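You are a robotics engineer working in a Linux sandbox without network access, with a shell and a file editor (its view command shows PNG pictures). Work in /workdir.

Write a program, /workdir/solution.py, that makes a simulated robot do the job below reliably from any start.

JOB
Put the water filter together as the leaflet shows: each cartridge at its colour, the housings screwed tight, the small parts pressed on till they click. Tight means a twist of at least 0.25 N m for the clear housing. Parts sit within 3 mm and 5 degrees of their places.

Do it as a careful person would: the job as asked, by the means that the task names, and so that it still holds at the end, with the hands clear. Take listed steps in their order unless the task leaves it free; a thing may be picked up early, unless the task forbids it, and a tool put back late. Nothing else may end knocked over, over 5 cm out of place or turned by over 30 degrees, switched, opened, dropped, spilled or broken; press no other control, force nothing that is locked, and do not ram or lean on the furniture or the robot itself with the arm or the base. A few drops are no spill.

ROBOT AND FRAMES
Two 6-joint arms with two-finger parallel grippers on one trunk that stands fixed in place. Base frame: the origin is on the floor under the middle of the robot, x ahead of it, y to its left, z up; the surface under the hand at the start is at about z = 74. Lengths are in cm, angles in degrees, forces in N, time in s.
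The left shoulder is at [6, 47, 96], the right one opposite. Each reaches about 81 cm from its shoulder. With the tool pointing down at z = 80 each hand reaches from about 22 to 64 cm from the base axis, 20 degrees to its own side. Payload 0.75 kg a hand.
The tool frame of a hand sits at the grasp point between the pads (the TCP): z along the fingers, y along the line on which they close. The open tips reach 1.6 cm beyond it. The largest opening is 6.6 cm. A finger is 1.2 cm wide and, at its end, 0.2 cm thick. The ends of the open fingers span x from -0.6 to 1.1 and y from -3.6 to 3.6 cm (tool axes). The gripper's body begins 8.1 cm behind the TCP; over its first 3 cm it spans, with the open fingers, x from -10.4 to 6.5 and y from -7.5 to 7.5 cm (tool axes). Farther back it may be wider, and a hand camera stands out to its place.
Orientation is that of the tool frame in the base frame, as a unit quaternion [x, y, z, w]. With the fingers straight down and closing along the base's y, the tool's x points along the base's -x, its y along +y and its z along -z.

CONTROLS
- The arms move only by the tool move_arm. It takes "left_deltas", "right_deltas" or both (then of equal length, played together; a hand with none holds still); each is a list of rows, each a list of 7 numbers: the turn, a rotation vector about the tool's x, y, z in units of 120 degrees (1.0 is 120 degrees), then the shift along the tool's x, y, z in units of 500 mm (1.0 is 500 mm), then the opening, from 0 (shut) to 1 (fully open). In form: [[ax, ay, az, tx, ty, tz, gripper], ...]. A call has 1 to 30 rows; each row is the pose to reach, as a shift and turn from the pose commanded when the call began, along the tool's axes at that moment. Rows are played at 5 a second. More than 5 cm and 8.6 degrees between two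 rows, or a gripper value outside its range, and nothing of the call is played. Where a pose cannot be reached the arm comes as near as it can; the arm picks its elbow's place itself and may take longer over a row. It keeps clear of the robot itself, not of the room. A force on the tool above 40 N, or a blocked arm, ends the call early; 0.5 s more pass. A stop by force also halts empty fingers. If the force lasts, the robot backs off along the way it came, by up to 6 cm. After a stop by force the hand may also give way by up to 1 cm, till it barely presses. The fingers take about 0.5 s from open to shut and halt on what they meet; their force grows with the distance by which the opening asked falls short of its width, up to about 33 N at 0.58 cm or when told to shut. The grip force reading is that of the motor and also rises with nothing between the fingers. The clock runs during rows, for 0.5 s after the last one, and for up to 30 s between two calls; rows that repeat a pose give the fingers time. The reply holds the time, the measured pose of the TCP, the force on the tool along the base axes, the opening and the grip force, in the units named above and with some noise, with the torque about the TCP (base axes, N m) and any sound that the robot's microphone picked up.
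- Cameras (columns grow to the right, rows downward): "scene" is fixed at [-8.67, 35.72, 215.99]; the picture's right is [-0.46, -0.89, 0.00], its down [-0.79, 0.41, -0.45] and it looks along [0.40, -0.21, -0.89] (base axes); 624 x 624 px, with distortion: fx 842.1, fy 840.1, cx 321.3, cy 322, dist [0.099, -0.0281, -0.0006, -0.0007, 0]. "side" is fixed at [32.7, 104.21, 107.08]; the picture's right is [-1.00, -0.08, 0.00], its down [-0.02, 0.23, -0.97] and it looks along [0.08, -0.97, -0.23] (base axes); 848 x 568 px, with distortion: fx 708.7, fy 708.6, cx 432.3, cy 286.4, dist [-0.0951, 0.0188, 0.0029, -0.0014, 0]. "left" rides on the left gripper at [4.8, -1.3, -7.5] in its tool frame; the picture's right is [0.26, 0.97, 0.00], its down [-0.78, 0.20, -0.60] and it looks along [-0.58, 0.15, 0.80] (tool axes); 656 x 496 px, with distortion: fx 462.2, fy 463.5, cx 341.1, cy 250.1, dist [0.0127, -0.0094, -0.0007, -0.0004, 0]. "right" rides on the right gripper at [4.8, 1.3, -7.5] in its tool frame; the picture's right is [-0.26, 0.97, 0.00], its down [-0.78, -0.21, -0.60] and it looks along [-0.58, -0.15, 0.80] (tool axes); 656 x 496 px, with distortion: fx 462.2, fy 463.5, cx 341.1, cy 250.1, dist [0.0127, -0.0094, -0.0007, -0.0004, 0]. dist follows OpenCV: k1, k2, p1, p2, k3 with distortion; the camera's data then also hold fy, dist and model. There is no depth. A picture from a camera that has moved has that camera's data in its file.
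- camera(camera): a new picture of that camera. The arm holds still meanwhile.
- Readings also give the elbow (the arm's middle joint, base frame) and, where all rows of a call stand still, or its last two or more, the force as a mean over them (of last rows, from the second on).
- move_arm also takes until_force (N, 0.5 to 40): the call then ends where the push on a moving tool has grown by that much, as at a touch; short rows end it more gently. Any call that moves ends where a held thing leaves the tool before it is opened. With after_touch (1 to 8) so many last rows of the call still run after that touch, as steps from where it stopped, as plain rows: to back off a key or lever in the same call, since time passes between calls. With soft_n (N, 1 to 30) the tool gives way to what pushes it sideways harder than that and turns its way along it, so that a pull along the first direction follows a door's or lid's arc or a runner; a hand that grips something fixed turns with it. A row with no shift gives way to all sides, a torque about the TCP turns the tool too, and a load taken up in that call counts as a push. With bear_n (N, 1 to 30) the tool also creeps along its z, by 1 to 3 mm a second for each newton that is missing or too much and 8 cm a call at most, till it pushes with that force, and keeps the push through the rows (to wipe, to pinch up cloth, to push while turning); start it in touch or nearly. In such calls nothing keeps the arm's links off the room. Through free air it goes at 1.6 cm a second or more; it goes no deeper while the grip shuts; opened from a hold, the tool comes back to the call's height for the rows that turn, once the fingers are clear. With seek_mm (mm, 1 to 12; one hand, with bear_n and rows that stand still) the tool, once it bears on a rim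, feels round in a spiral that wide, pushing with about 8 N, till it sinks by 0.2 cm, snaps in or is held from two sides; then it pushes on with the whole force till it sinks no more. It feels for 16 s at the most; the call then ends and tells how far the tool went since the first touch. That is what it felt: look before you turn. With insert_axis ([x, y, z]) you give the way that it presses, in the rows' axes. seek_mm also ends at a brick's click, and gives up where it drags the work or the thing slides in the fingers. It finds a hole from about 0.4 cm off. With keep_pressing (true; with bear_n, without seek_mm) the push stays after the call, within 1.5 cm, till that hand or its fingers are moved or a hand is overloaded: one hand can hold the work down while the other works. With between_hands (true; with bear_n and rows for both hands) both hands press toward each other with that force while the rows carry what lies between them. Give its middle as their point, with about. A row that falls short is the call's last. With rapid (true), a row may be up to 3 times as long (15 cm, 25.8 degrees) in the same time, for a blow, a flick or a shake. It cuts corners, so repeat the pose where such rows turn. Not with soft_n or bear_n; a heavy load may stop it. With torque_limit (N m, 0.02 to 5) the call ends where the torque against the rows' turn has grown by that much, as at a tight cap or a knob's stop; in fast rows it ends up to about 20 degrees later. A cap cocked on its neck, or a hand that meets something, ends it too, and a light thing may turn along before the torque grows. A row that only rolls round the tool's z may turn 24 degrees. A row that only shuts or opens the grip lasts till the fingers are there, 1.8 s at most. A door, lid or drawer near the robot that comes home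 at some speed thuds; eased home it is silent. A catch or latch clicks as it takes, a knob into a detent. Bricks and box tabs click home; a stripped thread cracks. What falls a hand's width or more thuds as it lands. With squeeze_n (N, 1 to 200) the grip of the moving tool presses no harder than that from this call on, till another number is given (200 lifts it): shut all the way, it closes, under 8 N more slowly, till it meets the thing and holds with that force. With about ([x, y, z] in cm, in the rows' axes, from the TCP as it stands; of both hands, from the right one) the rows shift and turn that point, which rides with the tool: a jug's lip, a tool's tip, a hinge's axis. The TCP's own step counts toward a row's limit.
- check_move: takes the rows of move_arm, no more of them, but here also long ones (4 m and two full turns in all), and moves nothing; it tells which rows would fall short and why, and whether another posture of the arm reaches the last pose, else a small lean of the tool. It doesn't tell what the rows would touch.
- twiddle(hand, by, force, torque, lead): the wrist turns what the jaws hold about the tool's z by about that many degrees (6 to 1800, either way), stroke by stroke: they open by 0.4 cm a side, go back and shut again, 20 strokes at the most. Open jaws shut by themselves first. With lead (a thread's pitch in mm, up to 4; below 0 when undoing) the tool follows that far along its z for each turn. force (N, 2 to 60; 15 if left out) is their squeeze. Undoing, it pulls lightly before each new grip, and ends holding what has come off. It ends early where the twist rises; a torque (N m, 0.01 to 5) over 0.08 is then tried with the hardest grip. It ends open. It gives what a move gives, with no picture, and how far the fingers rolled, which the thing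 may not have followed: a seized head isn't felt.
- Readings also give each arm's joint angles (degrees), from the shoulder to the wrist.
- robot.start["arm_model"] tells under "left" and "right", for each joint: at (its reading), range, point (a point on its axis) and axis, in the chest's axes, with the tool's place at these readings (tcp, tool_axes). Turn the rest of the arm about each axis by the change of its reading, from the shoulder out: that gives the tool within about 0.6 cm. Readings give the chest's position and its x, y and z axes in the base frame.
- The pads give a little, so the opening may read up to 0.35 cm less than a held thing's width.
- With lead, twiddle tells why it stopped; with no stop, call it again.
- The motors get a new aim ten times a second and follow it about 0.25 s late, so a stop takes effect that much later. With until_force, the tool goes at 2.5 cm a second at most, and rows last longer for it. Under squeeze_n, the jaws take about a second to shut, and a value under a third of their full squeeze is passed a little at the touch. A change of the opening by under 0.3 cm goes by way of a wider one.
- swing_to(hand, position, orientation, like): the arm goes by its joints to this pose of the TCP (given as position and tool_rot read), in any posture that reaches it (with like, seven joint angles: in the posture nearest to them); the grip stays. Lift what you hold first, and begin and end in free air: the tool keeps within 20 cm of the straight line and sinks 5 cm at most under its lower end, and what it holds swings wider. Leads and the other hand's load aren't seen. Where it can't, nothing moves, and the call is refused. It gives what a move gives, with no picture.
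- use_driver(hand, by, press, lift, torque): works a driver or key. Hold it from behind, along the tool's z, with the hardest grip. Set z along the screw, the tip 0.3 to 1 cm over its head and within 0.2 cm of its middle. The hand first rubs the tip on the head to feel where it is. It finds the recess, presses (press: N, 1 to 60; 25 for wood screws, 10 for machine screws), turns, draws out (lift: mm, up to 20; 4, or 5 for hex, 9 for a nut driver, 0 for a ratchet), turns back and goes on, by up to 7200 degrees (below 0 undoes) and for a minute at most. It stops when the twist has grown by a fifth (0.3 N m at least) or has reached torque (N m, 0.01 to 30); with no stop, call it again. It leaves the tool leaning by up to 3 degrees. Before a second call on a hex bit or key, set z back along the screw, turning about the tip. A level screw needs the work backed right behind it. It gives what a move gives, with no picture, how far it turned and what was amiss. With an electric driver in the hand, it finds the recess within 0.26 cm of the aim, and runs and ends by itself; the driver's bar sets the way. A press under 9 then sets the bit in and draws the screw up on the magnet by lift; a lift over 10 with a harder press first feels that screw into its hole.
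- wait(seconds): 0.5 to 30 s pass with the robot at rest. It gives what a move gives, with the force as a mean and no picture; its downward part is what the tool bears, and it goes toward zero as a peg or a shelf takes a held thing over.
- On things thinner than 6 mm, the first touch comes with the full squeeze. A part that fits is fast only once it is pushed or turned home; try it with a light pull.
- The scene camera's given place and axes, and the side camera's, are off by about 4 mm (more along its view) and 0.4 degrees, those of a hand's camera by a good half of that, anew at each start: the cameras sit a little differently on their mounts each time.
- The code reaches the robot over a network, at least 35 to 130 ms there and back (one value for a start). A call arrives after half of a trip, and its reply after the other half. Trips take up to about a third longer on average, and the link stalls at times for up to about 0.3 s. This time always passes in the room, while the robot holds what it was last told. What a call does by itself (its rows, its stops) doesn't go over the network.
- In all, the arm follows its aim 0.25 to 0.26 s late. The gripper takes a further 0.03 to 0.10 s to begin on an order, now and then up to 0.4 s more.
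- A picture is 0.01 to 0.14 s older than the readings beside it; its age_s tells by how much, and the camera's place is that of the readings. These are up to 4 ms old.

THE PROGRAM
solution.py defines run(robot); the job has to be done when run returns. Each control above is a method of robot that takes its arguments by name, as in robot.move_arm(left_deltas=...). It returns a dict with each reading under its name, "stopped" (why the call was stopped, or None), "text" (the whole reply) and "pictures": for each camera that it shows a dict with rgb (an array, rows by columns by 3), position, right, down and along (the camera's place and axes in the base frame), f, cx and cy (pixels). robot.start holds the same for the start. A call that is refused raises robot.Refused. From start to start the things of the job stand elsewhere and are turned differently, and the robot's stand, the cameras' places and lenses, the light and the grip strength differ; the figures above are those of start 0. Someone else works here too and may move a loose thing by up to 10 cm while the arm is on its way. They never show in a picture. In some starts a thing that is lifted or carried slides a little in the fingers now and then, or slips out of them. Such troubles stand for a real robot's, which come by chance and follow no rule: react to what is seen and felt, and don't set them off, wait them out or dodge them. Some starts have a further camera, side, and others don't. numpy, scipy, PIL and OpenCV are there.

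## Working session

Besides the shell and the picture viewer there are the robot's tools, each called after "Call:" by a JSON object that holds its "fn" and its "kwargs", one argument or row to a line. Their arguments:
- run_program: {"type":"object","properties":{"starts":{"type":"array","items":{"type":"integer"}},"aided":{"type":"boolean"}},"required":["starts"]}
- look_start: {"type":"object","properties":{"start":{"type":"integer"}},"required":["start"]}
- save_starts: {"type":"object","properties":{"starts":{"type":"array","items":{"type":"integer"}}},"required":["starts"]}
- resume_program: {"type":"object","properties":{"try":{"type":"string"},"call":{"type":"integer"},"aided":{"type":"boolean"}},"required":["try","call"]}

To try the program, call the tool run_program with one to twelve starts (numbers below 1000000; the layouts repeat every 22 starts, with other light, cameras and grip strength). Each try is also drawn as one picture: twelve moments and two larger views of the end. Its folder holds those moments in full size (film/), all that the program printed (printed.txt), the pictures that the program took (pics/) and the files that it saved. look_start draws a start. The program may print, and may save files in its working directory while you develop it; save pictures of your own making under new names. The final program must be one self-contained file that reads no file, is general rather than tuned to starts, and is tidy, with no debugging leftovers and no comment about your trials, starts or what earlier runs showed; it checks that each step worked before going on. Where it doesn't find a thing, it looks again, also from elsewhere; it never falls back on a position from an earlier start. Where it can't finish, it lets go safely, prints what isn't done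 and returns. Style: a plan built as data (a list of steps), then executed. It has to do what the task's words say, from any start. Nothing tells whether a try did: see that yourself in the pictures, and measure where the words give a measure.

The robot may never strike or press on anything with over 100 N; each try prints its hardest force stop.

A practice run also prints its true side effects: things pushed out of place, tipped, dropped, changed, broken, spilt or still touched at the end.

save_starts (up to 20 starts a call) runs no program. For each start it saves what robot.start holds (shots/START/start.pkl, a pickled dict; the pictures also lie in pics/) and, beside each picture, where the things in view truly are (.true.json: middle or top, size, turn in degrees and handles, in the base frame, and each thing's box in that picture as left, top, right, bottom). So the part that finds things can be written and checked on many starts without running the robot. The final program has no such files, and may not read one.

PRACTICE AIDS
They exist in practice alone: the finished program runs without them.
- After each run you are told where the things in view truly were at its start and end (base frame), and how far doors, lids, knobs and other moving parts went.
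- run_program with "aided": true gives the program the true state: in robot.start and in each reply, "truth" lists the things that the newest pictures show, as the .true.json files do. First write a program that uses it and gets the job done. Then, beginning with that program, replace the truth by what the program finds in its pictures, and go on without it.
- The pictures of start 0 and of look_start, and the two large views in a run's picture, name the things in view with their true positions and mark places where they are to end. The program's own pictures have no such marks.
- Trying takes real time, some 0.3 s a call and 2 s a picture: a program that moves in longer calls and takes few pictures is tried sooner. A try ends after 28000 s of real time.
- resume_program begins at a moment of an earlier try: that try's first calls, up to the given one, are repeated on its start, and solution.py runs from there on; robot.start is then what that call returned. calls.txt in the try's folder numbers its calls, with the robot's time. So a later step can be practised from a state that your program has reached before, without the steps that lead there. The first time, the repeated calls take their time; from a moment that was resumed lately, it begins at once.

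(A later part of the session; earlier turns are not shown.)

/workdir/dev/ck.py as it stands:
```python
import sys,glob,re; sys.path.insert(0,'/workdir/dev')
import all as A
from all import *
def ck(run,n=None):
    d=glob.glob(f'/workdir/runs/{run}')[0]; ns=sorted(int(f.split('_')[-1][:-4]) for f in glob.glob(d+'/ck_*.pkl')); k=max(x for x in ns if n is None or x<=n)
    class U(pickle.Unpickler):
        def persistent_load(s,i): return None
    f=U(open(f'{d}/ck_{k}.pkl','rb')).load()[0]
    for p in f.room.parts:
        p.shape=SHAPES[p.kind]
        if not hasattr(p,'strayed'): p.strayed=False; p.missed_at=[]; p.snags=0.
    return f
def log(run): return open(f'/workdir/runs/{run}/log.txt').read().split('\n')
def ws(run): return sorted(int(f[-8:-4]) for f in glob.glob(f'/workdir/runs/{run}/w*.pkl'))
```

Call:
{"fn": "run_program", "kwargs": {
  "starts": [223,225,244,266,228,229,231,233,236,239]
}}

```text
start 223: the program ran to its end; ended at 1795 s after 1067 calls; force stops 0; side effects: none; picture: runs/036_start223/film.png
truly, at the start (base frame, cm): filter base middle [60.0, 10.2, 76.7], turned 88.0 degrees; red seal middle [47.9, 45.4, 75.8], turned 99.0 degrees; sediment cartridge middle [35.6, 22.1, 77.9], turned 91.0 degrees; blue end cap middle [48.1, -4.3, 75.1], turned 84.0 degrees; red seal middle [56.8, 46.8, 75.8], turned 99.0 degrees; carbon cartridge middle [51.4, 32.0, 77.9], turned 90.0 degrees; blue end cap middle [41.3, 30.6, 75.1], turned 130.0 degrees; red seal middle [65.7, 48.2, 75.8], turned 99.0 degrees; mineral cartridge middle [61.7, 32.7, 77.9], turned 73.0 degrees; blue end cap middle [39.7, 3.5, 75.1], turned 116.0 degrees; clear housing middle [34.4, -16.4, 78.8], turned 86.0 degrees; clear housing middle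 [53.7, -15.0, 78.8], turned 97.0 degrees; clear housing middle [65.6, -25.5, 78.8], turned -40.0 degrees; swan neck spout middle [67.2, -14.6, 81.8], turned -116.0 degrees; flow knob middle [41.2, -3.2, 75.2], turned -112.0 degrees; green inlet elbow middle [37.9, 11.8, 75.5], turned 75.0 degrees
truly, at the end (base frame, cm): filter base middle [55.8, 11.5, 76.7], turned 98.0 degrees; red seal middle [52.6, 16.1, 77.8], turned -172.0 degrees; sediment cartridge middle [54.9, -0.7, 81.5], turned 12.0 degrees; blue end cap middle [53.9, 7.7, 85.7], turned 103.0 degrees; red seal middle [55.0, -0.7, 77.8], turned 168.0 degrees; carbon cartridge middle [53.8, 7.7, 81.5], turned -32.0 degrees; blue end cap middle [52.8, 16.1, 85.7], turned 28.0 degrees; red seal middle [53.8, 7.7, 77.8], turned 138.0 degrees; mineral cartridge middle [52.7, 16.1, 81.5], turned 61.0 degrees; blue end cap middle [55.0, -0.7, 85.7], turned 45.0 degrees; clear housing middle [54.9, -0.7, 82.8], turned -34.0 degrees; clear housing middle [53.8, 7.7, 82.8], turned 40.0 degrees; clear housing middle [52.6, 16.2, 82.8], turned 38.0 degrees; swan neck spout middle [50.7, 26.8, 85.4], turned 98.0 degrees; flow knob middle [58.0, 25.4, 78.9], turned -44.0 degrees; green inlet elbow middle [62.4, -3.3, 79.2], turned 99.0 degrees

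start 225: the program ran to its end; ended at 1993 s after 1126 calls; force stops 0; side effects: none; picture: runs/036_start225/film.png
truly, at the start (base frame, cm): filter base middle [61.4, 11.6, 76.7], turned 91.0 degrees; red seal middle [54.9, 47.2, 75.8], turned 74.0 degrees; sediment cartridge middle [34.9, 26.8, 77.9], turned 93.0 degrees; blue end cap middle [42.7, 28.0, 75.2], turned -170.0 degrees; red seal middle [63.5, 44.7, 75.8], turned 74.0 degrees; carbon cartridge middle [55.4, 33.2, 77.9], turned -84.0 degrees; blue end cap middle [41.2, 43.0, 75.1], turned 160.0 degrees; red seal middle [72.1, 42.1, 75.8], turned 74.0 degrees; mineral cartridge middle [74.3, 33.6, 77.9], turned 116.0 degrees; blue end cap middle [46.9, -1.4, 75.1], turned 44.0 degrees; clear housing middle [45.9, -9.7, 78.8], turned 60.0 degrees; clear housing middle [61.0, -13.5, 78.8], turned 122.0 degrees; clear housing middle [53.3, -22.5, 78.8], turned 176.0 degrees; swan neck spout middle [39.2, -30.5, 81.8], turned 177.0 degrees; flow knob middle [35.1, 15.8, 75.2], turned 73.0 degrees; green inlet elbow middle [44.3, 6.0, 75.5], turned -84.0 degrees
truly, at the end (base frame, cm): filter base middle [55.0, 14.9, 76.7], turned 99.0 degrees; red seal middle [54.4, 2.7, 77.8], turned 153.0 degrees; sediment cartridge middle [54.5, 2.6, 81.5], turned -163.0 degrees; blue end cap middle [54.4, 2.6, 85.7], turned 50.0 degrees; red seal middle [53.2, 11.0, 77.8], turned 122.0 degrees; carbon cartridge middle [53.2, 11.0, 81.5], turned 4.0 degrees; blue end cap middle [51.9, 19.4, 85.7], turned -135.0 degrees; red seal middle [51.8, 19.4, 77.8], turned 60.0 degrees; mineral cartridge middle [51.9, 19.4, 81.5], turned 92.0 degrees; blue end cap middle [53.2, 11.0, 85.7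], turned 64.0 degrees; clear housing middle [54.4, 2.6, 82.8], turned 155.0 degrees; clear housing middle [53.1, 11.1, 82.8], turned 162.0 degrees; clear housing middle [51.8, 19.5, 82.8], turned -129.0 degrees; swan neck spout middle [49.7, 30.1, 85.4], turned 99.0 degrees; flow knob middle [57.0, 28.8, 78.9], turned -179.0 degrees; green inlet elbow middle [61.9, 0.2, 79.2], turned 100.0 degrees

start 244: the program ran to its end; ended at 2068 s after 1197 calls; force stops 0; side effects: none; picture: runs/036_start244/film.png
truly, at the start (base frame, cm): filter base middle [60.6, 8.5, 76.7], turned 92.0 degrees; red seal middle [43.5, 42.7, 75.8], turned 95.0 degrees; sediment cartridge middle [38.2, 27.2, 77.9], turned -34.0 degrees; blue end cap middle [71.7, 38.2, 75.1], turned 18.0 degrees; red seal middle [52.5, 43.5, 75.8], turned 95.0 degrees; carbon cartridge middle [49.6, 30.6, 77.9], turned 111.0 degrees; blue end cap middle [44.8, 12.8, 75.2], turned -169.0 degrees; red seal middle [61.4, 44.3, 75.8], turned 95.0 degrees; mineral cartridge middle [60.6, 32.7, 77.9], turned 157.0 degrees; blue end cap middle [43.7, -16.2, 75.1], turned -64.0 degrees; clear housing middle [48.0, -25.5, 78.8], turned -67.0 degrees; clear housing middle [55.4, -14.3, 78.8], turned 92.0 degrees; clear housing middle [61.1, -24.8, 78.8], turned -169.0 degrees; swan neck spout middle [45.2, 2.5, 81.8], turned 134.0 degrees; flow knob middle [68.4, -18.2, 75.2], turned 112.0 degrees; green inlet elbow middle [44.2, -7.8, 75.5], turned 180.0 degrees
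truly, at the end (base frame, cm): filter base middle [57.8, 15.0, 76.7], turned 105.0 degrees; red seal middle [54.2, 19.2, 77.8], turned 8.0 degrees; sediment cartridge middle [58.4, 2.7, 81.5], turned -130.0 degrees; blue end cap middle [56.5, 11.0, 85.7], turned -9.0 degrees; red seal middle [58.6, 2.7, 77.8], turned 151.0 degrees; carbon cartridge middle [56.4, 11.0, 81.5], turned -17.0 degrees; blue end cap middle [54.3, 19.1, 85.7], turned -55.0 degrees; red seal middle [56.3, 11.0, 77.8], turned 151.0 degrees; mineral cartridge middle [54.2, 19.1, 81.5], turned 150.0 degrees; blue end cap middle [58.4, 2.7, 85.7], turned 72.0 degrees; clear housing middle [58.5, 2.7, 82.8], turned 59.0 degrees; clear housing middle [56.3, 10.9, 82.8], turned -179.0 degrees; clear housing middle [54.2, 19.2, 82.8], turned 152.0 degrees; swan neck spout middle [50.9, 29.5, 85.4], turned 106.0 degrees; flow knob middle [58.3, 29.0, 78.9], turned 57.0 degrees; green inlet elbow middle [66.3, 1.1, 79.2], turned 106.0 degrees
Trying again: the red seal sits amiss.
Trying again: the green elbow sits amiss.

start 266: the program ran to its end; ended at 2147 s after 1223 calls; force stops 0; side effects: none; picture: runs/036_start266/film.png
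truly, at the start (base frame, cm): filter base middle [60.6, 8.5, 76.7], turned 92.0 degrees; red seal middle [43.5, 42.7, 75.8], turned 95.0 degrees; sediment cartridge middle [38.2, 27.2, 77.9], turned -34.0 degrees; blue end cap middle [71.7, 38.2, 75.1], turned 18.0 degrees; red seal middle [52.5, 43.5, 75.8], turned 95.0 degrees; carbon cartridge middle [49.6, 30.6, 77.9], turned 111.0 degrees; blue end cap middle [44.8, 12.8, 75.2], turned -169.0 degrees; red seal middle [61.4, 44.3, 75.8], turned 95.0 degrees; mineral cartridge middle [60.6, 32.7, 77.9], turned 157.0 degrees; blue end cap middle [43.7, -16.2, 75.1], turned -64.0 degrees; clear housing middle [48.0, -25.5, 78.8], turned -67.0 degrees; clear housing middle [55.4, -14.3, 78.8], turned 92.0 degrees; clear housing middle [61.1, -24.8, 78.8], turned -169.0 degrees; swan neck spout middle [45.2, 2.5, 81.8], turned 134.0 degrees; flow knob middle [68.4, -18.2, 75.2], turned 112.0 degrees; green inlet elbow middle [44.2, -7.8, 75.5], turned 180.0 degrees
truly, at the end (base frame, cm): filter base middle [58.7, 16.2, 76.7], turned 103.0 degrees; red seal middle [55.0, 20.5, 77.8], turned -30.0 degrees; sediment cartridge middle [59.0, 3.9, 81.5], turned -131.0 degrees; blue end cap middle [57.1, 12.2, 85.7], turned -12.0 degrees; red seal middle [58.9, 3.9, 77.8], turned 24.0 degrees; carbon cartridge middle [57.1, 12.2, 81.5], turned -19.0 degrees; blue end cap middle [55.2, 20.5, 85.7], turned -62.0 degrees; red seal middle [57.0, 12.3, 77.8], turned 141.0 degrees; mineral cartridge middle [55.2, 20.5, 81.5], turned 146.0 degrees; blue end cap middle [59.0, 3.8, 85.7], turned 69.0 degrees; clear housing middle [58.9, 3.9, 82.8], turned 57.0 degrees; clear housing middle [57.0, 12.2, 82.8], turned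 178.0 degrees; clear housing middle [55.1, 20.5, 82.8], turned 157.0 degrees; swan neck spout middle [52.2, 30.9, 85.4], turned 102.0 degrees; flow knob middle [59.5, 30.2, 78.9], turned 54.0 degrees; green inlet elbow middle [66.7, 2.0, 79.2], turned 103.0 degrees

start 228: the program ran to its end; ended at 1784 s after 1090 calls; force stops 0; side effects: none; picture: runs/036_start228/film.png
truly, at the start (base frame, cm): filter base middle [59.7, 8.9, 76.7], turned -87.0 degrees; red seal middle [45.4, 43.5, 75.8], turned 103.0 degrees; sediment cartridge middle [45.7, 32.7, 77.9], turned 94.0 degrees; blue end cap middle [26.8, 18.9, 75.1], turned 26.0 degrees; red seal middle [54.2, 45.5, 75.8], turned 103.0 degrees; carbon cartridge middle [52.3, 32.6, 77.9], turned -121.0 degrees; blue end cap middle [29.0, 10.3, 75.1], turned 48.0 degrees; red seal middle [63.0, 47.5, 75.8], turned 103.0 degrees; mineral cartridge middle [65.5, 33.3, 77.9], turned 160.0 degrees; blue end cap middle [36.8, 25.8, 75.1], turned 152.0 degrees; clear housing middle [45.4, -12.6, 78.8], turned 107.0 degrees; clear housing middle [55.2, -18.4, 78.8], turned -16.0 degrees; clear housing middle [63.6, -15.4, 78.8], turned -173.0 degrees; swan neck spout middle [52.2, -28.4, 81.8], turned 84.0 degrees; flow knob middle [37.3, 1.0, 75.2], turned -69.0 degrees; green inlet elbow middle [40.5, -20.6, 75.5], turned 151.0 degrees
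truly, at the end (base frame, cm): filter base middle [59.9, 8.7, 76.7], turned -87.0 degrees; red seal middle [62.6, 3.9, 77.8], turned 144.0 degrees; sediment cartridge middle [61.6, 20.9, 81.5], turned -162.0 degrees; blue end cap middle [61.5, 20.8, 85.7], turned 148.0 degrees; red seal middle [61.6, 20.8, 77.8], turned 142.0 degrees; carbon cartridge middle [62.1, 12.4, 81.5], turned -27.0 degrees; blue end cap middle [62.6, 3.9, 85.7], turned 160.0 degrees; red seal middle [62.2, 12.3, 77.8], turned -162.0 degrees; mineral cartridge middle [62.6, 3.9, 81.5], turned -168.0 degrees; blue end cap middle [57.7, 10.9, 78.7], turned 150.0 degrees; clear housing middle [62.7, 3.9, 82.8], turned 136.0 degrees; clear housing middle [62.2, 12.3, 82.8], turned -131.0 degrees; clear housing middle [61.7, 20.8, 82.8], turned 3.0 degrees; swan neck spout middle [63.8, -6.9, 85.4], turned -86.0 degrees; flow knob middle [56.7, -5.0, 78.9], turned -86.0 degrees; green inlet elbow middle [54.4, 24.0, 79.2], turned -87.0 degrees

start 229: the program ran to its end; ended at 2105 s after 1214 calls; force stops 0; side effects: none; picture: runs/036_start229/film.png
truly, at the start (base frame, cm): filter base middle [64.7, -12.1, 76.7], turned -90.0 degrees; red seal middle [52.6, 23.0, 75.8], turned 100.0 degrees; sediment cartridge middle [30.0, 0.2, 77.9], turned 80.0 degrees; blue end cap middle [52.4, -32.8, 75.1], turned -91.0 degrees; red seal middle [61.5, 24.5, 75.8], turned 100.0 degrees; carbon cartridge middle [58.5, 12.9, 77.9], turned -145.0 degrees; blue end cap middle [33.4, 10.4, 75.1], turned 32.0 degrees; red seal middle [70.4, 26.0, 75.8], turned 100.0 degrees; mineral cartridge middle [65.9, 12.3, 77.9], turned -90.0 degrees; blue end cap middle [38.9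, -0.6, 75.1], turned -103.0 degrees; clear housing middle [38.2, -31.9, 78.8], turned 154.0 degrees; clear housing middle [52.1, -47.7, 78.8], turned -20.0 degrees; clear housing middle [63.2, -38.2, 78.8], turned -40.0 degrees; swan neck spout middle [40.3, -43.7, 81.8], turned 102.0 degrees; flow knob middle [51.7, -20.1, 75.2], turned 85.0 degrees; green inlet elbow middle [40.8, -9.8, 75.5], turned 92.0 degrees
truly, at the end (base frame, cm): filter base middle [60.4, -14.2, 76.7], turned -86.0 degrees; red seal middle [62.7, -10.6, 77.8], turned 19.0 degrees; sediment cartridge middle [62.1, -2.1, 81.5], turned -27.0 degrees; blue end cap middle [62.2, -2.1, 85.7], turned 77.0 degrees; red seal middle [62.1, -2.1, 77.8], turned -13.0 degrees; carbon cartridge middle [62.7, -10.6, 81.5], turned -51.0 degrees; blue end cap middle [62.8, -10.6, 85.7], turned -1.0 degrees; red seal middle [63.3, -19.1, 77.8], turned -26.0 degrees; mineral cartridge middle [63.3, -19.1, 81.5], turned 84.0 degrees; blue end cap middle [63.4, -19.0, 85.7], turned -133.0 degrees; clear housing middle [62.6, -10.5, 82.8], turned -122.0 degrees; clear housing middle [62.1, -2.1, 82.8], turned 123.0 degrees; clear housing middle [63.2, -19.0, 82.8], turned -66.0 degrees; swan neck spout middle [64.4, -29.8, 85.4], turned -87.0 degrees; flow knob middle [57.3, -27.9, 78.9], turned 61.0 degrees; green inlet elbow middle [54.7, 1.1, 79.2], turned -87.0 degrees
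Trying again: the arm was stopped.
Trying again: the arm was stopped.
Trying again: the chrome spout sits amiss.

start 231: the program ran to its end; ended at 1713 s after 1013 calls; force stops 0; side effects: none; picture: runs/036_start231/film.png
truly, at the start (base frame, cm): filter base middle [65.7, 15.9, 76.7], turned -94.0 degrees; red seal middle [44.6, 51.8, 75.8], turned 77.0 degrees; sediment cartridge middle [37.7, 31.0, 77.9], turned 67.0 degrees; blue end cap middle [43.2, 8.0, 75.1], turned 89.0 degrees; red seal middle [53.4, 49.8, 75.8], turned 77.0 degrees; carbon cartridge middle [57.9, 37.9, 77.9], turned 66.0 degrees; blue end cap middle [42.0, 18.0, 75.1], turned 170.0 degrees; red seal middle [62.2, 47.9, 75.8], turned 77.0 degrees; mineral cartridge middle [69.4, 38.8, 77.9], turned -145.0 degrees; blue end cap middle [48.8, 37.0, 75.1], turned 155.0 degrees; clear housing middle [55.0, -20.0, 78.8], turned 104.0 degrees; clear housing middle [58.8, -10.5, 78.8], turned 90.0 degrees; clear housing middle [65.4, -19.0, 78.8], turned -20.0 degrees; swan neck spout middle [29.3, -2.5, 81.8], turned -112.0 degrees; flow knob middle [49.8, 7.2, 75.2], turned 25.0 degrees; green inlet elbow middle [36.2, 16.4, 75.5], turned 170.0 degrees
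truly, at the end (base frame, cm): filter base middle [63.4, 17.2, 76.7], turned -98.0 degrees; red seal middle [66.3, 20.4, 77.8], turned 169.0 degrees; sediment cartridge middle [67.6, 28.8, 81.5], turned -177.0 degrees; blue end cap middle [67.6, 28.8, 85.7], turned 22.0 degrees; red seal middle [65.2, 11.9, 77.8], turned 172.0 degrees; carbon cartridge middle [66.3, 20.4, 81.5], turned 27.0 degrees; blue end cap middle [65.2, 12.0, 85.7], turned -59.0 degrees; red seal middle [67.6, 28.7, 77.8], turned 159.0 degrees; mineral cartridge middle [65.2, 12.0, 81.5], turned -163.0 degrees; blue end cap middle [66.3, 20.4, 85.7], turned -106.0 degrees; clear housing middle [65.2, 11.9, 82.8], turned -131.0 degrees; clear housing middle [66.4, 20.4, 82.8], turned -131.0 degrees; clear housing middle [67.6, 28.8, 82.8], turned 127.0 degrees; swan neck spout middle [64.1, 1.2, 85.4], turned -98.0 degrees; flow knob middle [57.5, 4.5, 78.9], turned -43.0 degrees; green inlet elbow middle [61.1, 33.3, 79.2], turned -99.0 degrees

start 233: the program ran to its end; ended at 1676 s after 1002 calls; force stops 0; side effects: none; picture: runs/036_start233/film.png
truly, at the start (base frame, cm): filter base middle [57.6, 1.2, 76.7], turned -94.0 degrees; red seal middle [50.8, 35.0, 75.8], turned 94.0 degrees; sediment cartridge middle [36.0, 21.6, 77.9], turned 9.0 degrees; blue end cap middle [41.1, 28.7, 75.1], turned -47.0 degrees; red seal middle [59.7, 35.7, 75.8], turned 94.0 degrees; carbon cartridge middle [44.4, 22.1, 77.9], turned 92.0 degrees; blue end cap middle [35.8, -9.2, 75.1], turned 166.0 degrees; red seal middle [68.7, 36.3, 75.8], turned 94.0 degrees; mineral cartridge middle [64.8, 23.3, 77.9], turned 74.0 degrees; blue end cap middle [34.3, 9.6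, 75.1], turned 130.0 degrees; clear housing middle [45.3, -22.0, 78.8], turned 69.0 degrees; clear housing middle [53.9, -23.2, 78.8], turned 93.0 degrees; clear housing middle [62.2, -25.2, 78.8], turned 105.0 degrees; swan neck spout middle [52.9, -33.7, 81.8], turned 6.0 degrees; flow knob middle [67.8, -35.0, 75.2], turned 112.0 degrees; green inlet elbow middle [37.0, -28.0, 75.5], turned -175.0 degrees
truly, at the end (base frame, cm): filter base middle [57.5, 1.0, 76.7], turned -95.0 degrees; red seal middle [60.3, 4.3, 77.8], turned -41.0 degrees; sediment cartridge middle [61.2, 12.7, 81.5], turned 123.0 degrees; blue end cap middle [61.2, 12.7, 85.7], turned 46.0 degrees; red seal middle [59.5, -4.2, 77.8], turned -112.0 degrees; carbon cartridge middle [60.4, 4.3, 81.5], turned -154.0 degrees; blue end cap middle [59.6, -4.2, 85.7], turned -90.0 degrees; red seal middle [61.1, 12.7, 77.8], turned 121.0 degrees; mineral cartridge middle [59.6, -4.2, 81.5], turned 99.0 degrees; blue end cap middle [60.4, 4.3, 85.7], turned -95.0 degrees; clear housing middle [60.3, 4.2, 82.8], turned 156.0 degrees; clear housing middle [59.5, -4.2, 82.8], turned -169.0 degrees; clear housing middle [61.1, 12.7, 82.8], turned -157.0 degrees; swan neck spout middle [59.1, -15.1, 85.4], turned -93.0 degrees; flow knob middle [52.3, -12.1, 78.9], turned 167.0 degrees; green inlet elbow middle [54.4, 16.9, 79.2], turned -95.0 degrees

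start 236: the program ran to its end; ended at 1995 s after 1182 calls; force stops 0; side effects: none; picture: runs/036_start236/film.png
truly, at the start (base frame, cm): filter base middle [59.1, -9.6, 76.7], turned -97.0 degrees; red seal middle [45.0, 23.4, 75.8], turned 91.0 degrees; sediment cartridge middle [50.9, 15.4, 77.9], turned 81.0 degrees; blue end cap middle [55.1, 31.6, 75.1], turned 145.0 degrees; red seal middle [54.0, 23.5, 75.8], turned 91.0 degrees; carbon cartridge middle [63.8, 13.0, 77.9], turned 97.0 degrees; blue end cap middle [33.9, 16.4, 75.1], turned -38.0 degrees; red seal middle [63.0, 23.6, 75.8], turned 91.0 degrees; mineral cartridge middle [73.5, 17.7, 77.9], turned 159.0 degrees; blue end cap middle [33.6, -6.7, 75.1], turned 131.0 degrees; clear housing middle [39.5, -22.5, 78.8], turned -109.0 degrees; clear housing middle [50.5, -37.9, 78.8], turned 5.0 degrees; clear housing middle [64.0, -36.8, 78.8], turned -15.0 degrees; swan neck spout middle [25.2, -36.2, 81.8], turned 172.0 degrees; flow knob middle [42.9, 15.8, 75.2], turned 161.0 degrees; green inlet elbow middle [43.3, -34.1, 75.5], turned -145.0 degrees
truly, at the end (base frame, cm): filter base middle [57.4, -9.0, 76.7], turned -91.0 degrees; red seal middle [59.8, -14.1, 77.8], turned -165.0 degrees; sediment cartridge middle [60.2, 2.9, 81.5], turned 77.0 degrees; blue end cap middle [59.9, -14.1, 85.7], turned 63.0 degrees; red seal middle [60.0, -5.6, 77.8], turned 126.0 degrees; carbon cartridge middle [60.0, -5.6, 81.5], turned -64.0 degrees; blue end cap middle [60.2, 2.9, 85.7], turned 81.0 degrees; red seal middle [60.1, 2.9, 77.8], turned 129.0 degrees; mineral cartridge middle [59.9, -14.1, 81.5], turned -21.0 degrees; blue end cap middle [60.1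, -5.6, 85.7], turned -129.0 degrees; clear housing middle [59.8, -14.1, 82.8], turned 69.0 degrees; clear housing middle [60.1, 2.9, 82.8], turned 129.0 degrees; clear housing middle [60.0, -5.6, 82.8], turned 77.0 degrees; swan neck spout middle [60.1, -24.9, 85.4], turned -92.0 degrees; flow knob middle [53.1, -22.4, 78.9], turned -139.0 degrees; green inlet elbow middle [53.1, 6.7, 79.2], turned -91.0 degrees
Trying again: the arm was stopped.
Trying again: the blue end cap is not where it was.
Trying again: the arm was stopped.

start 239: the program ran to its end; ended at 1740 s after 1047 calls; force stops 0; side effects: none; picture: runs/036_start239/film.png
truly, at the start (base frame, cm): filter base middle [58.9, 10.1, 76.7], turned -90.0 degrees; red seal middle [55.6, 45.3, 75.8], turned 90.0 degrees; sediment cartridge middle [33.7, 23.0, 77.9], turned 128.0 degrees; blue end cap middle [36.0, 10.3, 75.1], turned 101.0 degrees; red seal middle [64.6, 45.2, 75.8], turned 90.0 degrees; carbon cartridge middle [42.0, 33.5, 77.9], turned 2.0 degrees; blue end cap middle [47.0, 6.5, 75.5], turned 93.0 degrees; red seal middle [73.6, 45.2, 75.8], turned 90.0 degrees; mineral cartridge middle [63.6, 34.5, 77.9], turned 85.0 degrees; blue end cap middle [32.4, -0.9, 75.1], turned 70.0 degrees; clear housing middle [36.5, -17.8, 78.8], turned -26.0 degrees; clear housing middle [55.1, -17.0, 78.8], turned 3.0 degrees; clear housing middle [63.1, -19.3, 78.8], turned 82.0 degrees; swan neck spout middle [39.6, -28.6, 81.8], turned 100.0 degrees; flow knob middle [42.4, 22.8, 75.2], turned -82.0 degrees; green inlet elbow middle [46.9, 0.2, 75.5], turned -77.0 degrees
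truly, at the end (base frame, cm): filter base middle [58.8, 9.9, 76.7], turned -90.0 degrees; red seal middle [61.2, 5.0, 77.8], turned 159.0 degrees; sediment cartridge middle [61.2, 22.0, 81.5], turned 37.0 degrees; blue end cap middle [61.3, 5.0, 85.7], turned -139.0 degrees; red seal middle [61.2, 13.5, 77.8], turned 136.0 degrees; carbon cartridge middle [61.3, 13.5, 81.5], turned -129.0 degrees; blue end cap middle [61.3, 13.5, 85.7], turned 103.0 degrees; red seal middle [61.3, 21.9, 77.8], turned 59.0 degrees; mineral cartridge middle [61.2, 5.0, 81.5], turned 125.0 degrees; blue end cap middle [61.2, 22.0, 85.7], turned 109.0 degrees; clear housing middle [61.3, 4.9, 82.8], turned -10.0 degrees; clear housing middle [61.3, 13.4, 82.8], turned 43.0 degrees; clear housing middle [61.3, 21.9, 82.8], turned 140.0 degrees; swan neck spout middle [61.8, -5.9, 85.4], turned -89.0 degrees; flow knob middle [54.8, -3.5, 78.9], turned 167.0 degrees; green inlet elbow middle [54.2, 25.6, 79.2], turned -90.0 degrees
Trying again: there is no clear way.
Trying again: the chrome spout sits amiss.
```

```bash
cd /workdir; grep -n "checkpoint" runs/036_start228/log.txt; awk '/checkpoint.*end cap/{p=1} p' runs/036_start228/log.txt | grep -v "stroke" | head -150
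```

```text
18:== checkpoint 42 t=50.8 real=89 None mem=310 cpu=12
20:== checkpoint 42 t=50.8 real=92 ('seal', 'red', (5.0, 2.5), 0) mem=310 cpu=15
61:== checkpoint 120 t=197.4 real=302 ('seal', 'red', (-3.5, 2.5), 0) mem=310 cpu=39
77:== checkpoint 153 t=241.4 real=369 ('seal', 'red', (-12.0, 2.5), 0) mem=310 cpu=46
93:== checkpoint 188 t=287.7 real=435 ('cartridge', 'orange', (5.0, 2.5), 0) mem=310 cpu=53
111:== checkpoint 220 t=331.7 real=494 ('cartridge', 'black', (-3.5, 2.5), 0) mem=310 cpu=57
129:== checkpoint 252 t=375.0 real=556 ('cartridge', 'white', (-12.0, 2.5), 0) mem=310 cpu=61
147:== checkpoint 284 t=421.4 real=620 ('end cap', 'blue', (5.0, 2.5), 0) mem=310 cpu=66
165:== checkpoint 312 t=463.0 real=683 ('end cap', 'blue', (-3.5, 2.5), 0) mem=310 cpu=72
183:== checkpoint 341 t=503.6 real=738 ('end cap', 'blue', (-12.0, 2.5), 0) mem=310 cpu=76
201:== checkpoint 373 t=547.1 real=794 ('housing', 'clear', (5.0, 2.5), 0) mem=310 cpu=80
255:== checkpoint 550 t=832.3 real=1302 ('housing', 'clear', (-3.5, 2.5), 0) mem=310 cpu=93
311:== checkpoint 702 t=1110.2 real=1736 ('housing', 'clear', (-12.0, 2.5), 0) mem=310 cpu=112
366:== checkpoint 849 t=1371.3 real=2152 ('elbow', 'green', (-15.0, -4.6), 180) mem=310 cpu=129
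395:== checkpoint 907 t=1488.2 real=2324 ('drain cap', 'yellow', (0.8, -4.8), 0) mem=310 cpu=159
430:== checkpoint 977 t=1585.8 real=2474 ('knob', 'black', (13.5, -4.0), 0) mem=310 cpu=169
450:== checkpoint 1021 t=1643.3 real=2559 ('spout', 'chrome', (13.5, 3.0), 0) mem=310 cpu=175
482:== checkpoint 1089 t=1777.4 real=2759 None mem=310 cpu=224
== checkpoint 284 t=421.4 real=620 ('end cap', 'blue', (5.0, 2.5), 0) mem=310 cpu=66
 284 pick blue end cap [29.20 10.35 73.75] left 1.95 41 210 0.83 True
 286 locate blue end cap [-0.18 -0.17 -0.01] [0.00 0.00 0.00] 0.74 0.75 1.00
 287 room to grasp 3.53
 290 locate blue end cap [0.01 -0.06 -0.00] [0.00 -0.00 -0.00] 0.72 0.76 1.00
 290 room to grasp 3.58
 292 come to grasp [-0.13 0.06 -0.09] [-0.11 0.45 0.03]
 293 at grasp [-0.13 0.06 -0.09] [-0.11 0.45 0.03] [0.50 -0.50 1.50] 0.93
 294 closed 1.62 1.74 [-0.11 0.06 -0.05] [-0.05 0.37 0.03]
 296 in hand [0.00 0.01 -0.00] [-0.00 -0.00 0.00] 0.52 1
 296 next stop 0.40 [62.50 3.78 84.31] True
 299 in hand [0.01 0.00 0.00] [0.00 -0.00 -0.00] 0.64 1
 302 offer [0.00 0.00 0.00] [0.01 0.04 0.21] 0.85 [0.80 -1.00 0.90]
 304 press 6 [-0.09 0.14 0.03] [-0.50 1.70 10.70] 
 305 in hand [0.01 0.00 -0.00] [0.00 -0.00 -0.00] 0.55 1
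 305 home? [-0.10 0.15 0.02] [0.01 -0.01 1.00]
 312 base [0.01 -0.03 -0.04] -0.37 0.79
 312 seated blue end cap [-0.07 -0.07 -0.00] [-0.07 0.07 -0.00] 0.91 0.80
== checkpoint 312 t=463.0 real=683 ('end cap', 'blue', (-3.5, 2.5), 0) mem=310 cpu=72
 312 pick blue end cap [36.55 25.25 73.75] left 1.95 34 60 0.23 True
 314 locate blue end cap [0.32 0.34 0.00] [0.00 0.00 -0.00] 0.70 0.81 1.00
 315 room to grasp 5.80
 318 locate blue end cap [0.02 0.02 0.04] [-0.00 -0.00 0.00] 0.75 0.79 1.00
 318 room to grasp 5.84
 320 come to grasp [0.03 0.11 -0.11] [0.42 -0.07 -0.10]
 321 at grasp [0.03 0.11 -0.11] [0.42 -0.07 -0.10] [0.40 -0.70 1.70] 0.82
 322 closed 1.64 1.74 [-0.01 0.08 -0.12] [0.32 0.13 0.00]
 324 in hand [-0.09 0.01 -0.02] [-0.00 -0.00 0.00] 0.66 1
 324 next stop 0.00 [61.99 12.23 84.30] True
 327 in hand [0.01 0.00 0.02] [0.00 -0.00 -0.00] 0.69 1
 331 offer [0.00 0.00 0.00] [0.13 -0.01 0.19] 0.85 [0.00 -0.40 1.40]
 333 press 6 [0.06 0.01 0.05] [2.80 -1.80 11.40] 
 334 in hand [0.03 -0.01 -0.05] [-0.00 -0.00 0.00] 0.55 1
 334 home? [0.01 0.03 0.08] [-0.00 -0.00 1.00]
 341 base [-0.02 0.02 -0.00] 0.15 0.75
 341 seated blue end cap [-0.01 -0.04 0.02] [-0.12 -0.04 -0.00] 0.86 0.79
== checkpoint 341 t=503.6 real=738 ('end cap', 'blue', (-12.0, 2.5), 0) mem=310 cpu=76
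 341 pick blue end cap [27.10 18.25 73.75] left 1.95 26 210 0.11 True
 343 locate blue end cap [-0.21 0.46 -0.00] [0.00 0.00 0.00] 0.79 0.87 1.00
 344 room to grasp 9.00
 347 locate blue end cap [-0.01 0.02 0.05] [0.00 -0.00 0.00] 0.82 0.77 1.00
 347 room to grasp 9.00
 349 come to grasp [-0.10 0.05 -0.12] [-0.13 0.50 -0.10]
 351 at grasp [-0.01 -0.05 -0.01] [-0.02 -0.00 0.09] [-1.80 0.50 0.80] 0.96
 352 closed 1.65 1.74 [-0.01 -0.04 -0.00] [0.16 0.01 0.32]
 354 in hand [-0.07 0.00 0.05] [0.00 -0.00 -0.00] 0.58 1
 354 next stop 0.00 [61.55 20.76 84.31] True
 357 in hand [0.00 0.00 0.02] [0.00 -0.00 -0.00] 0.60 1
 363 offer [0.00 0.00 0.00] [-0.03 -0.07 0.24] 0.85 [0.00 -0.60 0.40]
 365 press 6 [-0.09 -0.02 0.05] [3.90 -2.30 12.40] 
 366 in hand [-0.01 -0.00 -0.00] [0.00 0.00 -0.00] 0.56 1
 366 home? [-0.09 -0.03 0.05] [0.00 -0.00 1.00]
 373 base [-0.02 -0.03 0.01] 0.27 0.76
 373 seated blue end cap [0.00 -0.08 0.07] [-0.16 0.02 -0.00] 0.83 0.77
== checkpoint 373 t=547.1 real=794 ('housing', 'clear', (5.0, 2.5), 0) mem=310 cpu=80
 373 pick clear housing [45.33 -12.75 73.75] left 7.20 48 290 0.94 True
 375 locate clear housing [0.09 -0.11 -0.07] [0.00 0.00 -0.00] 0.58 0.53 1.00
 376 room to grasp 5.55
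 379 locate clear housing [0.05 -0.04 -0.02] [-0.00 0.00 -0.00] 0.47 0.43 0.63
 379 room to grasp 5.49
 381 come to grasp [0.03 -0.05 0.01] [-0.06 -0.06 0.30]
 382 at grasp [0.03 -0.05 0.01] [-0.06 -0.06 0.30] [-3.90 4.30 1.20] 1.00
 383 closed 5.48 5.56 [0.03 -0.04 0.03] [-0.13 -0.15 0.06]
 385 in hand [-0.05 0.03 0.02] [-0.00 -0.00 0.00] 0.47 1
 385 next stop 0.09 [62.49 3.75 78.77] True
 388 in hand [-0.00 -0.00 0.01] [-0.00 -0.00 0.00] 0.43 1
 394 offer [0.00 0.00 0.00] [0.07 0.00 7.04] 7.85 [1.40 -0.60 1.20]
 399 press 2 [0.09 -0.02 -0.04] [5.70 -4.70 3.10] 
 400 in hand [-0.00 -0.00 0.03] [-0.00 -0.00 0.00] 0.30 1
 400 home? [0.11 -0.04 -0.07] [-0.00 0.01 1.00]
 407 base [0.06 0.02 -0.04] -0.47 0.73
 407 seated clear housing [0.02 0.05 0.90] [-0.02 0.24 -0.00] 0.70 0.48
 407 turning range 6.14 left 8.50 48 (350 290)
 448 base [0.02 -0.03 -0.00] 0.09 0.74
 448 seated clear housing [0.04 0.03 0.56] [-0.03 0.13 -0.00] 0.69 0.48
 448 turning range 7.93 left 7.20 41 (340 300)
 504 base [-0.03 -0.02 0.06] 0.49 0.64
 504 seated clear housing [0.06 0.06 0.20] [0.03 0.13 -0.00] 0.65 0.46
 504 turning range 7.88 left 7.20 41 (340 300)
   [538 t=818.6] stopped in row 7 (left hand): the torque grew by the amount asked; the commanded pose is now the measured one
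   [543 t=824.8] stopped in row 3 (left hand): the torque grew by the amount asked; the commanded pose is now the measured one
 550 base [0.10 -0.01 -0.01] -0.25 0.58
 550 seated clear housing [0.01 0.05 -0.03] [0.16 0.18 0.00] 0.61 0.42
== checkpoint 550 t=832.3 real=1302 ('housing', 'clear', (-3.5, 2.5), 0) mem=310 cpu=93
 550 pick clear housing [55.13 -18.68 73.75] right 7.20 26 310 5.25 False
 554 locate clear housing [-0.16 0.03 -0.00] [-0.00 0.00 0.00] 0.66 0.71 1.00
 555 room to grasp 1.68
 558 locate clear housing [0.01 0.00 -0.03] [0.00 0.00 0.00] 0.68 0.58 0.79
 558 room to grasp 1.67
 560 come to grasp [-0.05 -0.05 0.04] [-0.28 -0.09 -0.09]
 561 at grasp [-0.05 -0.05 0.04] [-0.28 -0.09 -0.09] [-0.50 0.40 0.70] 0.97
 562 closed 5.42 5.56 [-0.05 -0.05 0.07] [-0.05 -0.04 -0.18]
 564 in hand [-0.05 -0.02 0.05] [0.00 -0.00 -0.00] 0.56 1
 564 next stop 5.15 [32.00 -9.50 73.75] False
 568 in hand [-0.01 -0.01 -0.01] [0.00 0.00 -0.00] 0.47 1
 571 set down [0.25 -0.01 0.13] [1.60 0.20 10.70]
 574 pick clear housing [32.25 -9.51 73.75] left 7.20 34 70 0.11 True
 577 locate clear housing [0.12 -0.16 -0.04] [0.00 -0.00 -0.00] 0.67 0.69 1.00
 578 room to grasp 9.00
 581 locate clear housing [0.07 -0.06 -0.05] [0.00 0.00 -0.00] 0.66 0.67 0.74
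 581 room to grasp 9.00
 583 come to grasp [0.03 -0.09 0.01] [-0.23 0.19 0.08]
 584 at grasp [0.03 -0.09 0.01] [-0.23 0.19 0.08] [-1.50 3.60 1.70] 1.00
 585 closed 5.50 5.56 [0.02 -0.07 -0.00] [-0.22 0.20 -0.05]
 587 in hand [-0.02 0.03 0.01] [0.00 0.00 -0.00] 0.57 1
 587 next stop 0.03 [62.15 12.20 78.78] True
 590 in hand [-0.00 0.00 0.01] [0.00 0.00 -0.00] 0.53 1
 596 offer [0.00 0.00 0.00] [0.22 -0.01 7.45] 7.85 [1.50 -0.70 -0.30]
 601 press 2 [0.01 -0.02 -0.05] [4.10 -2.50 4.50] 
 602 in hand [-0.01 0.00 0.01] [-0.00 0.00 0.00] 0.39 1
 602 home? [0.03 -0.03 -0.05] [0.00 0.00 1.00]
 609 base [-0.02 -0.04 0.01] 0.28 0.55
 609 seated clear housing [-0.01 0.01 0.94] [-0.06 0.22 -0.00] 0.60 0.56
 609 turning range 3.34 left 7.20 41 (370 290)
 640 base [0.04 -0.05 0.00] -0.06 0.55
 640 seated clear housing [-0.02 0.01 0.59] [-0.14 0.17 -0.00] 0.64 0.57
 640 turning range 3.40 left 7.20 41 (370 290)
 671 base [0.00 -0.05 0.01] -0.06 0.50
 671 seated clear housing [-0.01 0.02 0.26] [0.09 0.08 0.00] 0.62 0.55
 671 turning range 3.58 left 7.20 41 (370 290)
   [690 t=1094.8] stopped in row 11 (left hand): the torque grew by the amount asked; the commanded pose is now the measured one
   [695 t=1101.6] stopped in row 2 (left hand): the torque grew by the amount asked; the commanded pose is now the measured one
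 702 base [0.06 -0.04 -0.01] -0.08 0.52
 702 seated clear housing [0.01 0.05 0.04] [0.24 0.04 0.00] 0.61 0.57
== checkpoint 702 t=1110.2 real=1736 ('housing', 'clear', (-12.0, 2.5), 0) mem=310 cpu=112
 702 pick clear housing [63.52 -15.70 73.75] right 7.20 26 30 5.09 False
 706 locate clear housing [-0.16 -0.01 -0.02] [-0.00 0.00 0.00] 0.67 0.65 1.00
 707 room to grasp 3.47
 710 locate clear housing [0.07 -0.00 -0.06] [-0.00 0.00 0.00] 0.68 0.52 0.77
 710 room to grasp 3.48
 712 come to grasp [0.11 -0.25 0.10] [0.08 -0.09 -0.28]
 715 at grasp [0.05 -0.11 0.08] [0.08 -0.16 -0.06] [6.00 3.60 -0.90] 1.00
 716 closed 5.50 5.56 [0.08 -0.05 0.05] [0.12 -0.33 -0.07]
 718 in hand [0.05 -0.01 -0.06] [0.00 0.00 -0.00] 0.61 1
 718 next stop 5.06 [32.00 -9.50 73.75] False
 721 in hand [-0.00 0.00 -0.02] [0.00 0.00 -0.00] 0.47 1
 724 set down [0.17 0.05 0.11] [0.20 -0.70 7.20]
 727 pick clear housing [32.17 -9.45 73.75] left 7.20 26 150 0.01 True
 730 locate clear housing [0.09 -0.19 -0.03] [0.00 -0.00 -0.00] 0.70 0.75 1.00
 731 room to grasp 9.00
 734 locate clear housing [0.05 -0.04 -0.05] [0.00 0.00 0.00] 0.67 0.66 0.75
 734 room to grasp 9.00
 736 come to grasp [-0.04 -0.05 -0.06] [-0.04 -0.04 0.18]
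 737 at grasp [-0.04 -0.05 -0.06] [-0.04 -0.04 0.18] [-1.60 3.50 0.40] 0.98
 738 closed 5.47 5.56 [-0.08 0.06 -0.06] [0.17 0.21 0.08]
 740 in hand [-0.11 0.02 0.05] [0.00 0.00 -0.00] 0.61 1
 740 next stop 0.00 [61.74 20.51 78.78] True
 743 in hand [0.01 0.00 -0.00] [-0.00 0.00 0.00] 0.64 1
 749 offer [0.00 0.00 0.00] [-0.04 -0.08 7.18] 7.85 [-0.90 -0.20 -0.40]
 753 press 2 [0.02 0.06 -0.01] [1.30 -0.80 3.30] 
```

View /workdir/runs/036_start228/film.png

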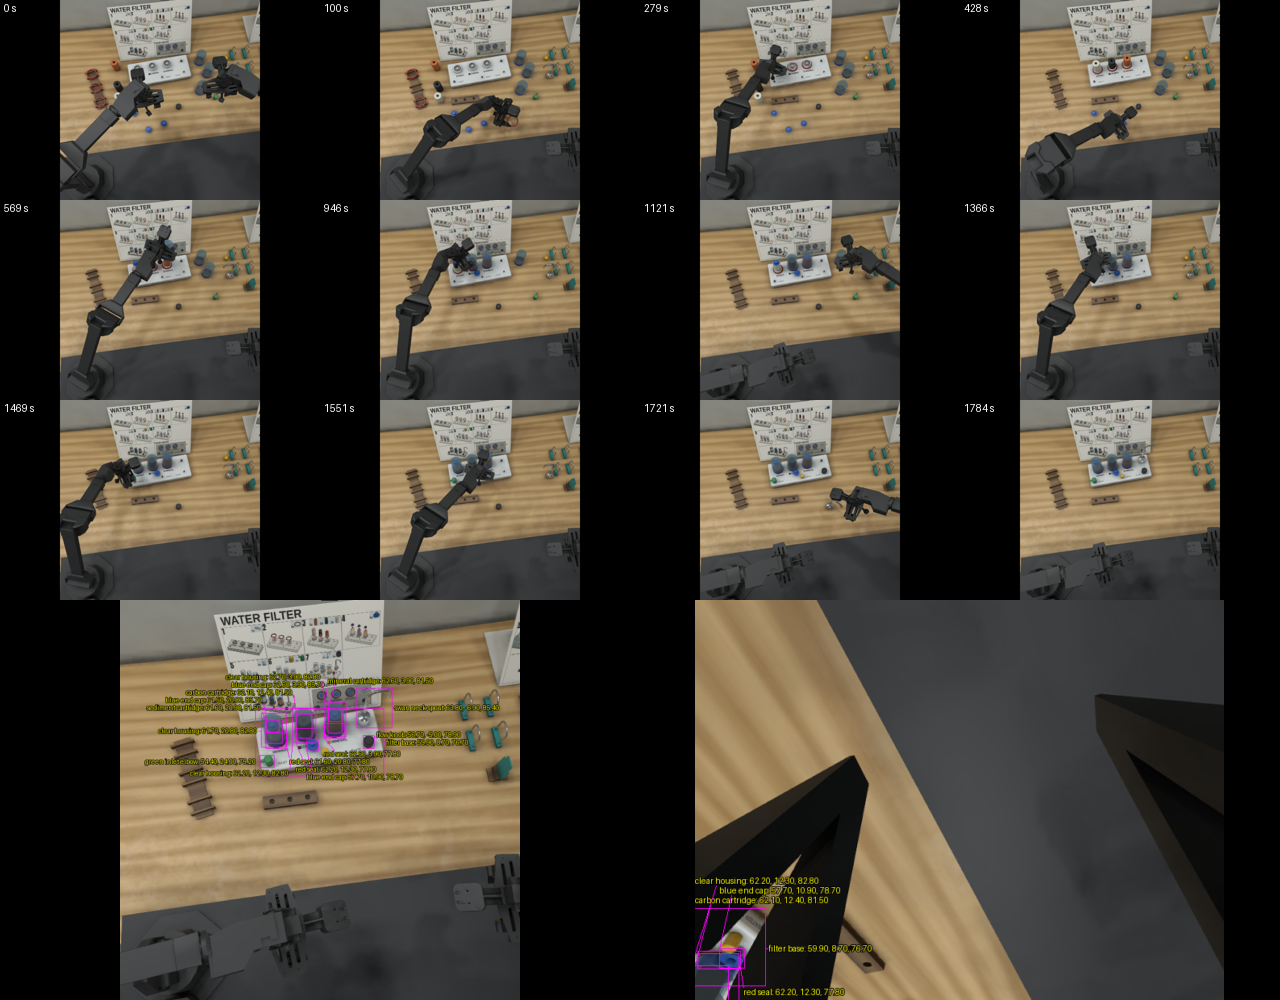

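```bash
cd /workdir; cat dev/wv.py dev/calls.py; dev/py - <<'E'
from ck import *
print([n for n in ws('036_start228') if 370<n<612])
E
dev/py dev/wv.py 036_start228 4 0.7 373 388 405 407 446 448 502 504 548 550 590 602
```

```text
# usage: wv.py run cols scale n...  raw views of a run as one sheet (the last one up to n)
import sys,pickle,cv2,glob,numpy as np
run,cols,sc=sys.argv[1],int(sys.argv[2]),float(sys.argv[3]); ims=[]; N=sorted(int(f[-8:-4]) for f in glob.glob(f'/workdir/runs/{run}/w*.pkl'))
for n in sys.argv[4:]:
    n=max(k for k in N if k<=int(n)); d=pickle.load(open(f'/workdir/runs/{run}/w{n:04d}.pkl','rb')); im=cv2.imdecode(d['png'],1)[::-1,::-1,::-1]
    im=np.clip((im/np.percentile(im,99))**.7*245,0,255).astype(np.uint8)
    im=cv2.resize(im,(int(656*sc),int(496*sc)),interpolation=cv2.INTER_AREA); cv2.putText(im,str(n),(5,15),0,.5,(0,0,255),1); ims.append(im)
while len(ims)%cols: ims.append(ims[0]*0)
cv2.imwrite('/workdir/pics/s.png',np.vstack([np.hstack(ims[i:i+cols]) for i in range(0,len(ims),cols)]))
# usage: calls.py run hand first last -- the readings of a range of calls
import sys,pickle,numpy as np
np.set_printoptions(precision=2,suppress=True,linewidth=200)
def calls(run):
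    f=open(f'/workdir/runs/{run}/calls.pkl','rb'); out=[]
    while True:
        try: out.append(pickle.load(f))
        except EOFError: return out
if __name__=='__main__':
    C=calls(sys.argv[1]); h=sys.argv[2]
    for n in range(int(sys.argv[3]),int(sys.argv[4])+1):
        name,kw,o=C[n]
        if name=='camera': print(n,'camera',kw); continue
        print(n,name,len(kw.get(h+'_deltas',[])),np.array(o[h+'_position']),np.array(o[h+'_contact_force']),o[h+'_opening'],o.get('heard',''),o['stopped'] or '')
[371, 373, 375, 379, 382, 385, 388, 400, 405, 407, 446, 448, 502, 504, 548, 550, 554, 558, 561, 564, 568, 577, 581, 584, 587, 590, 602, 607, 609]
```

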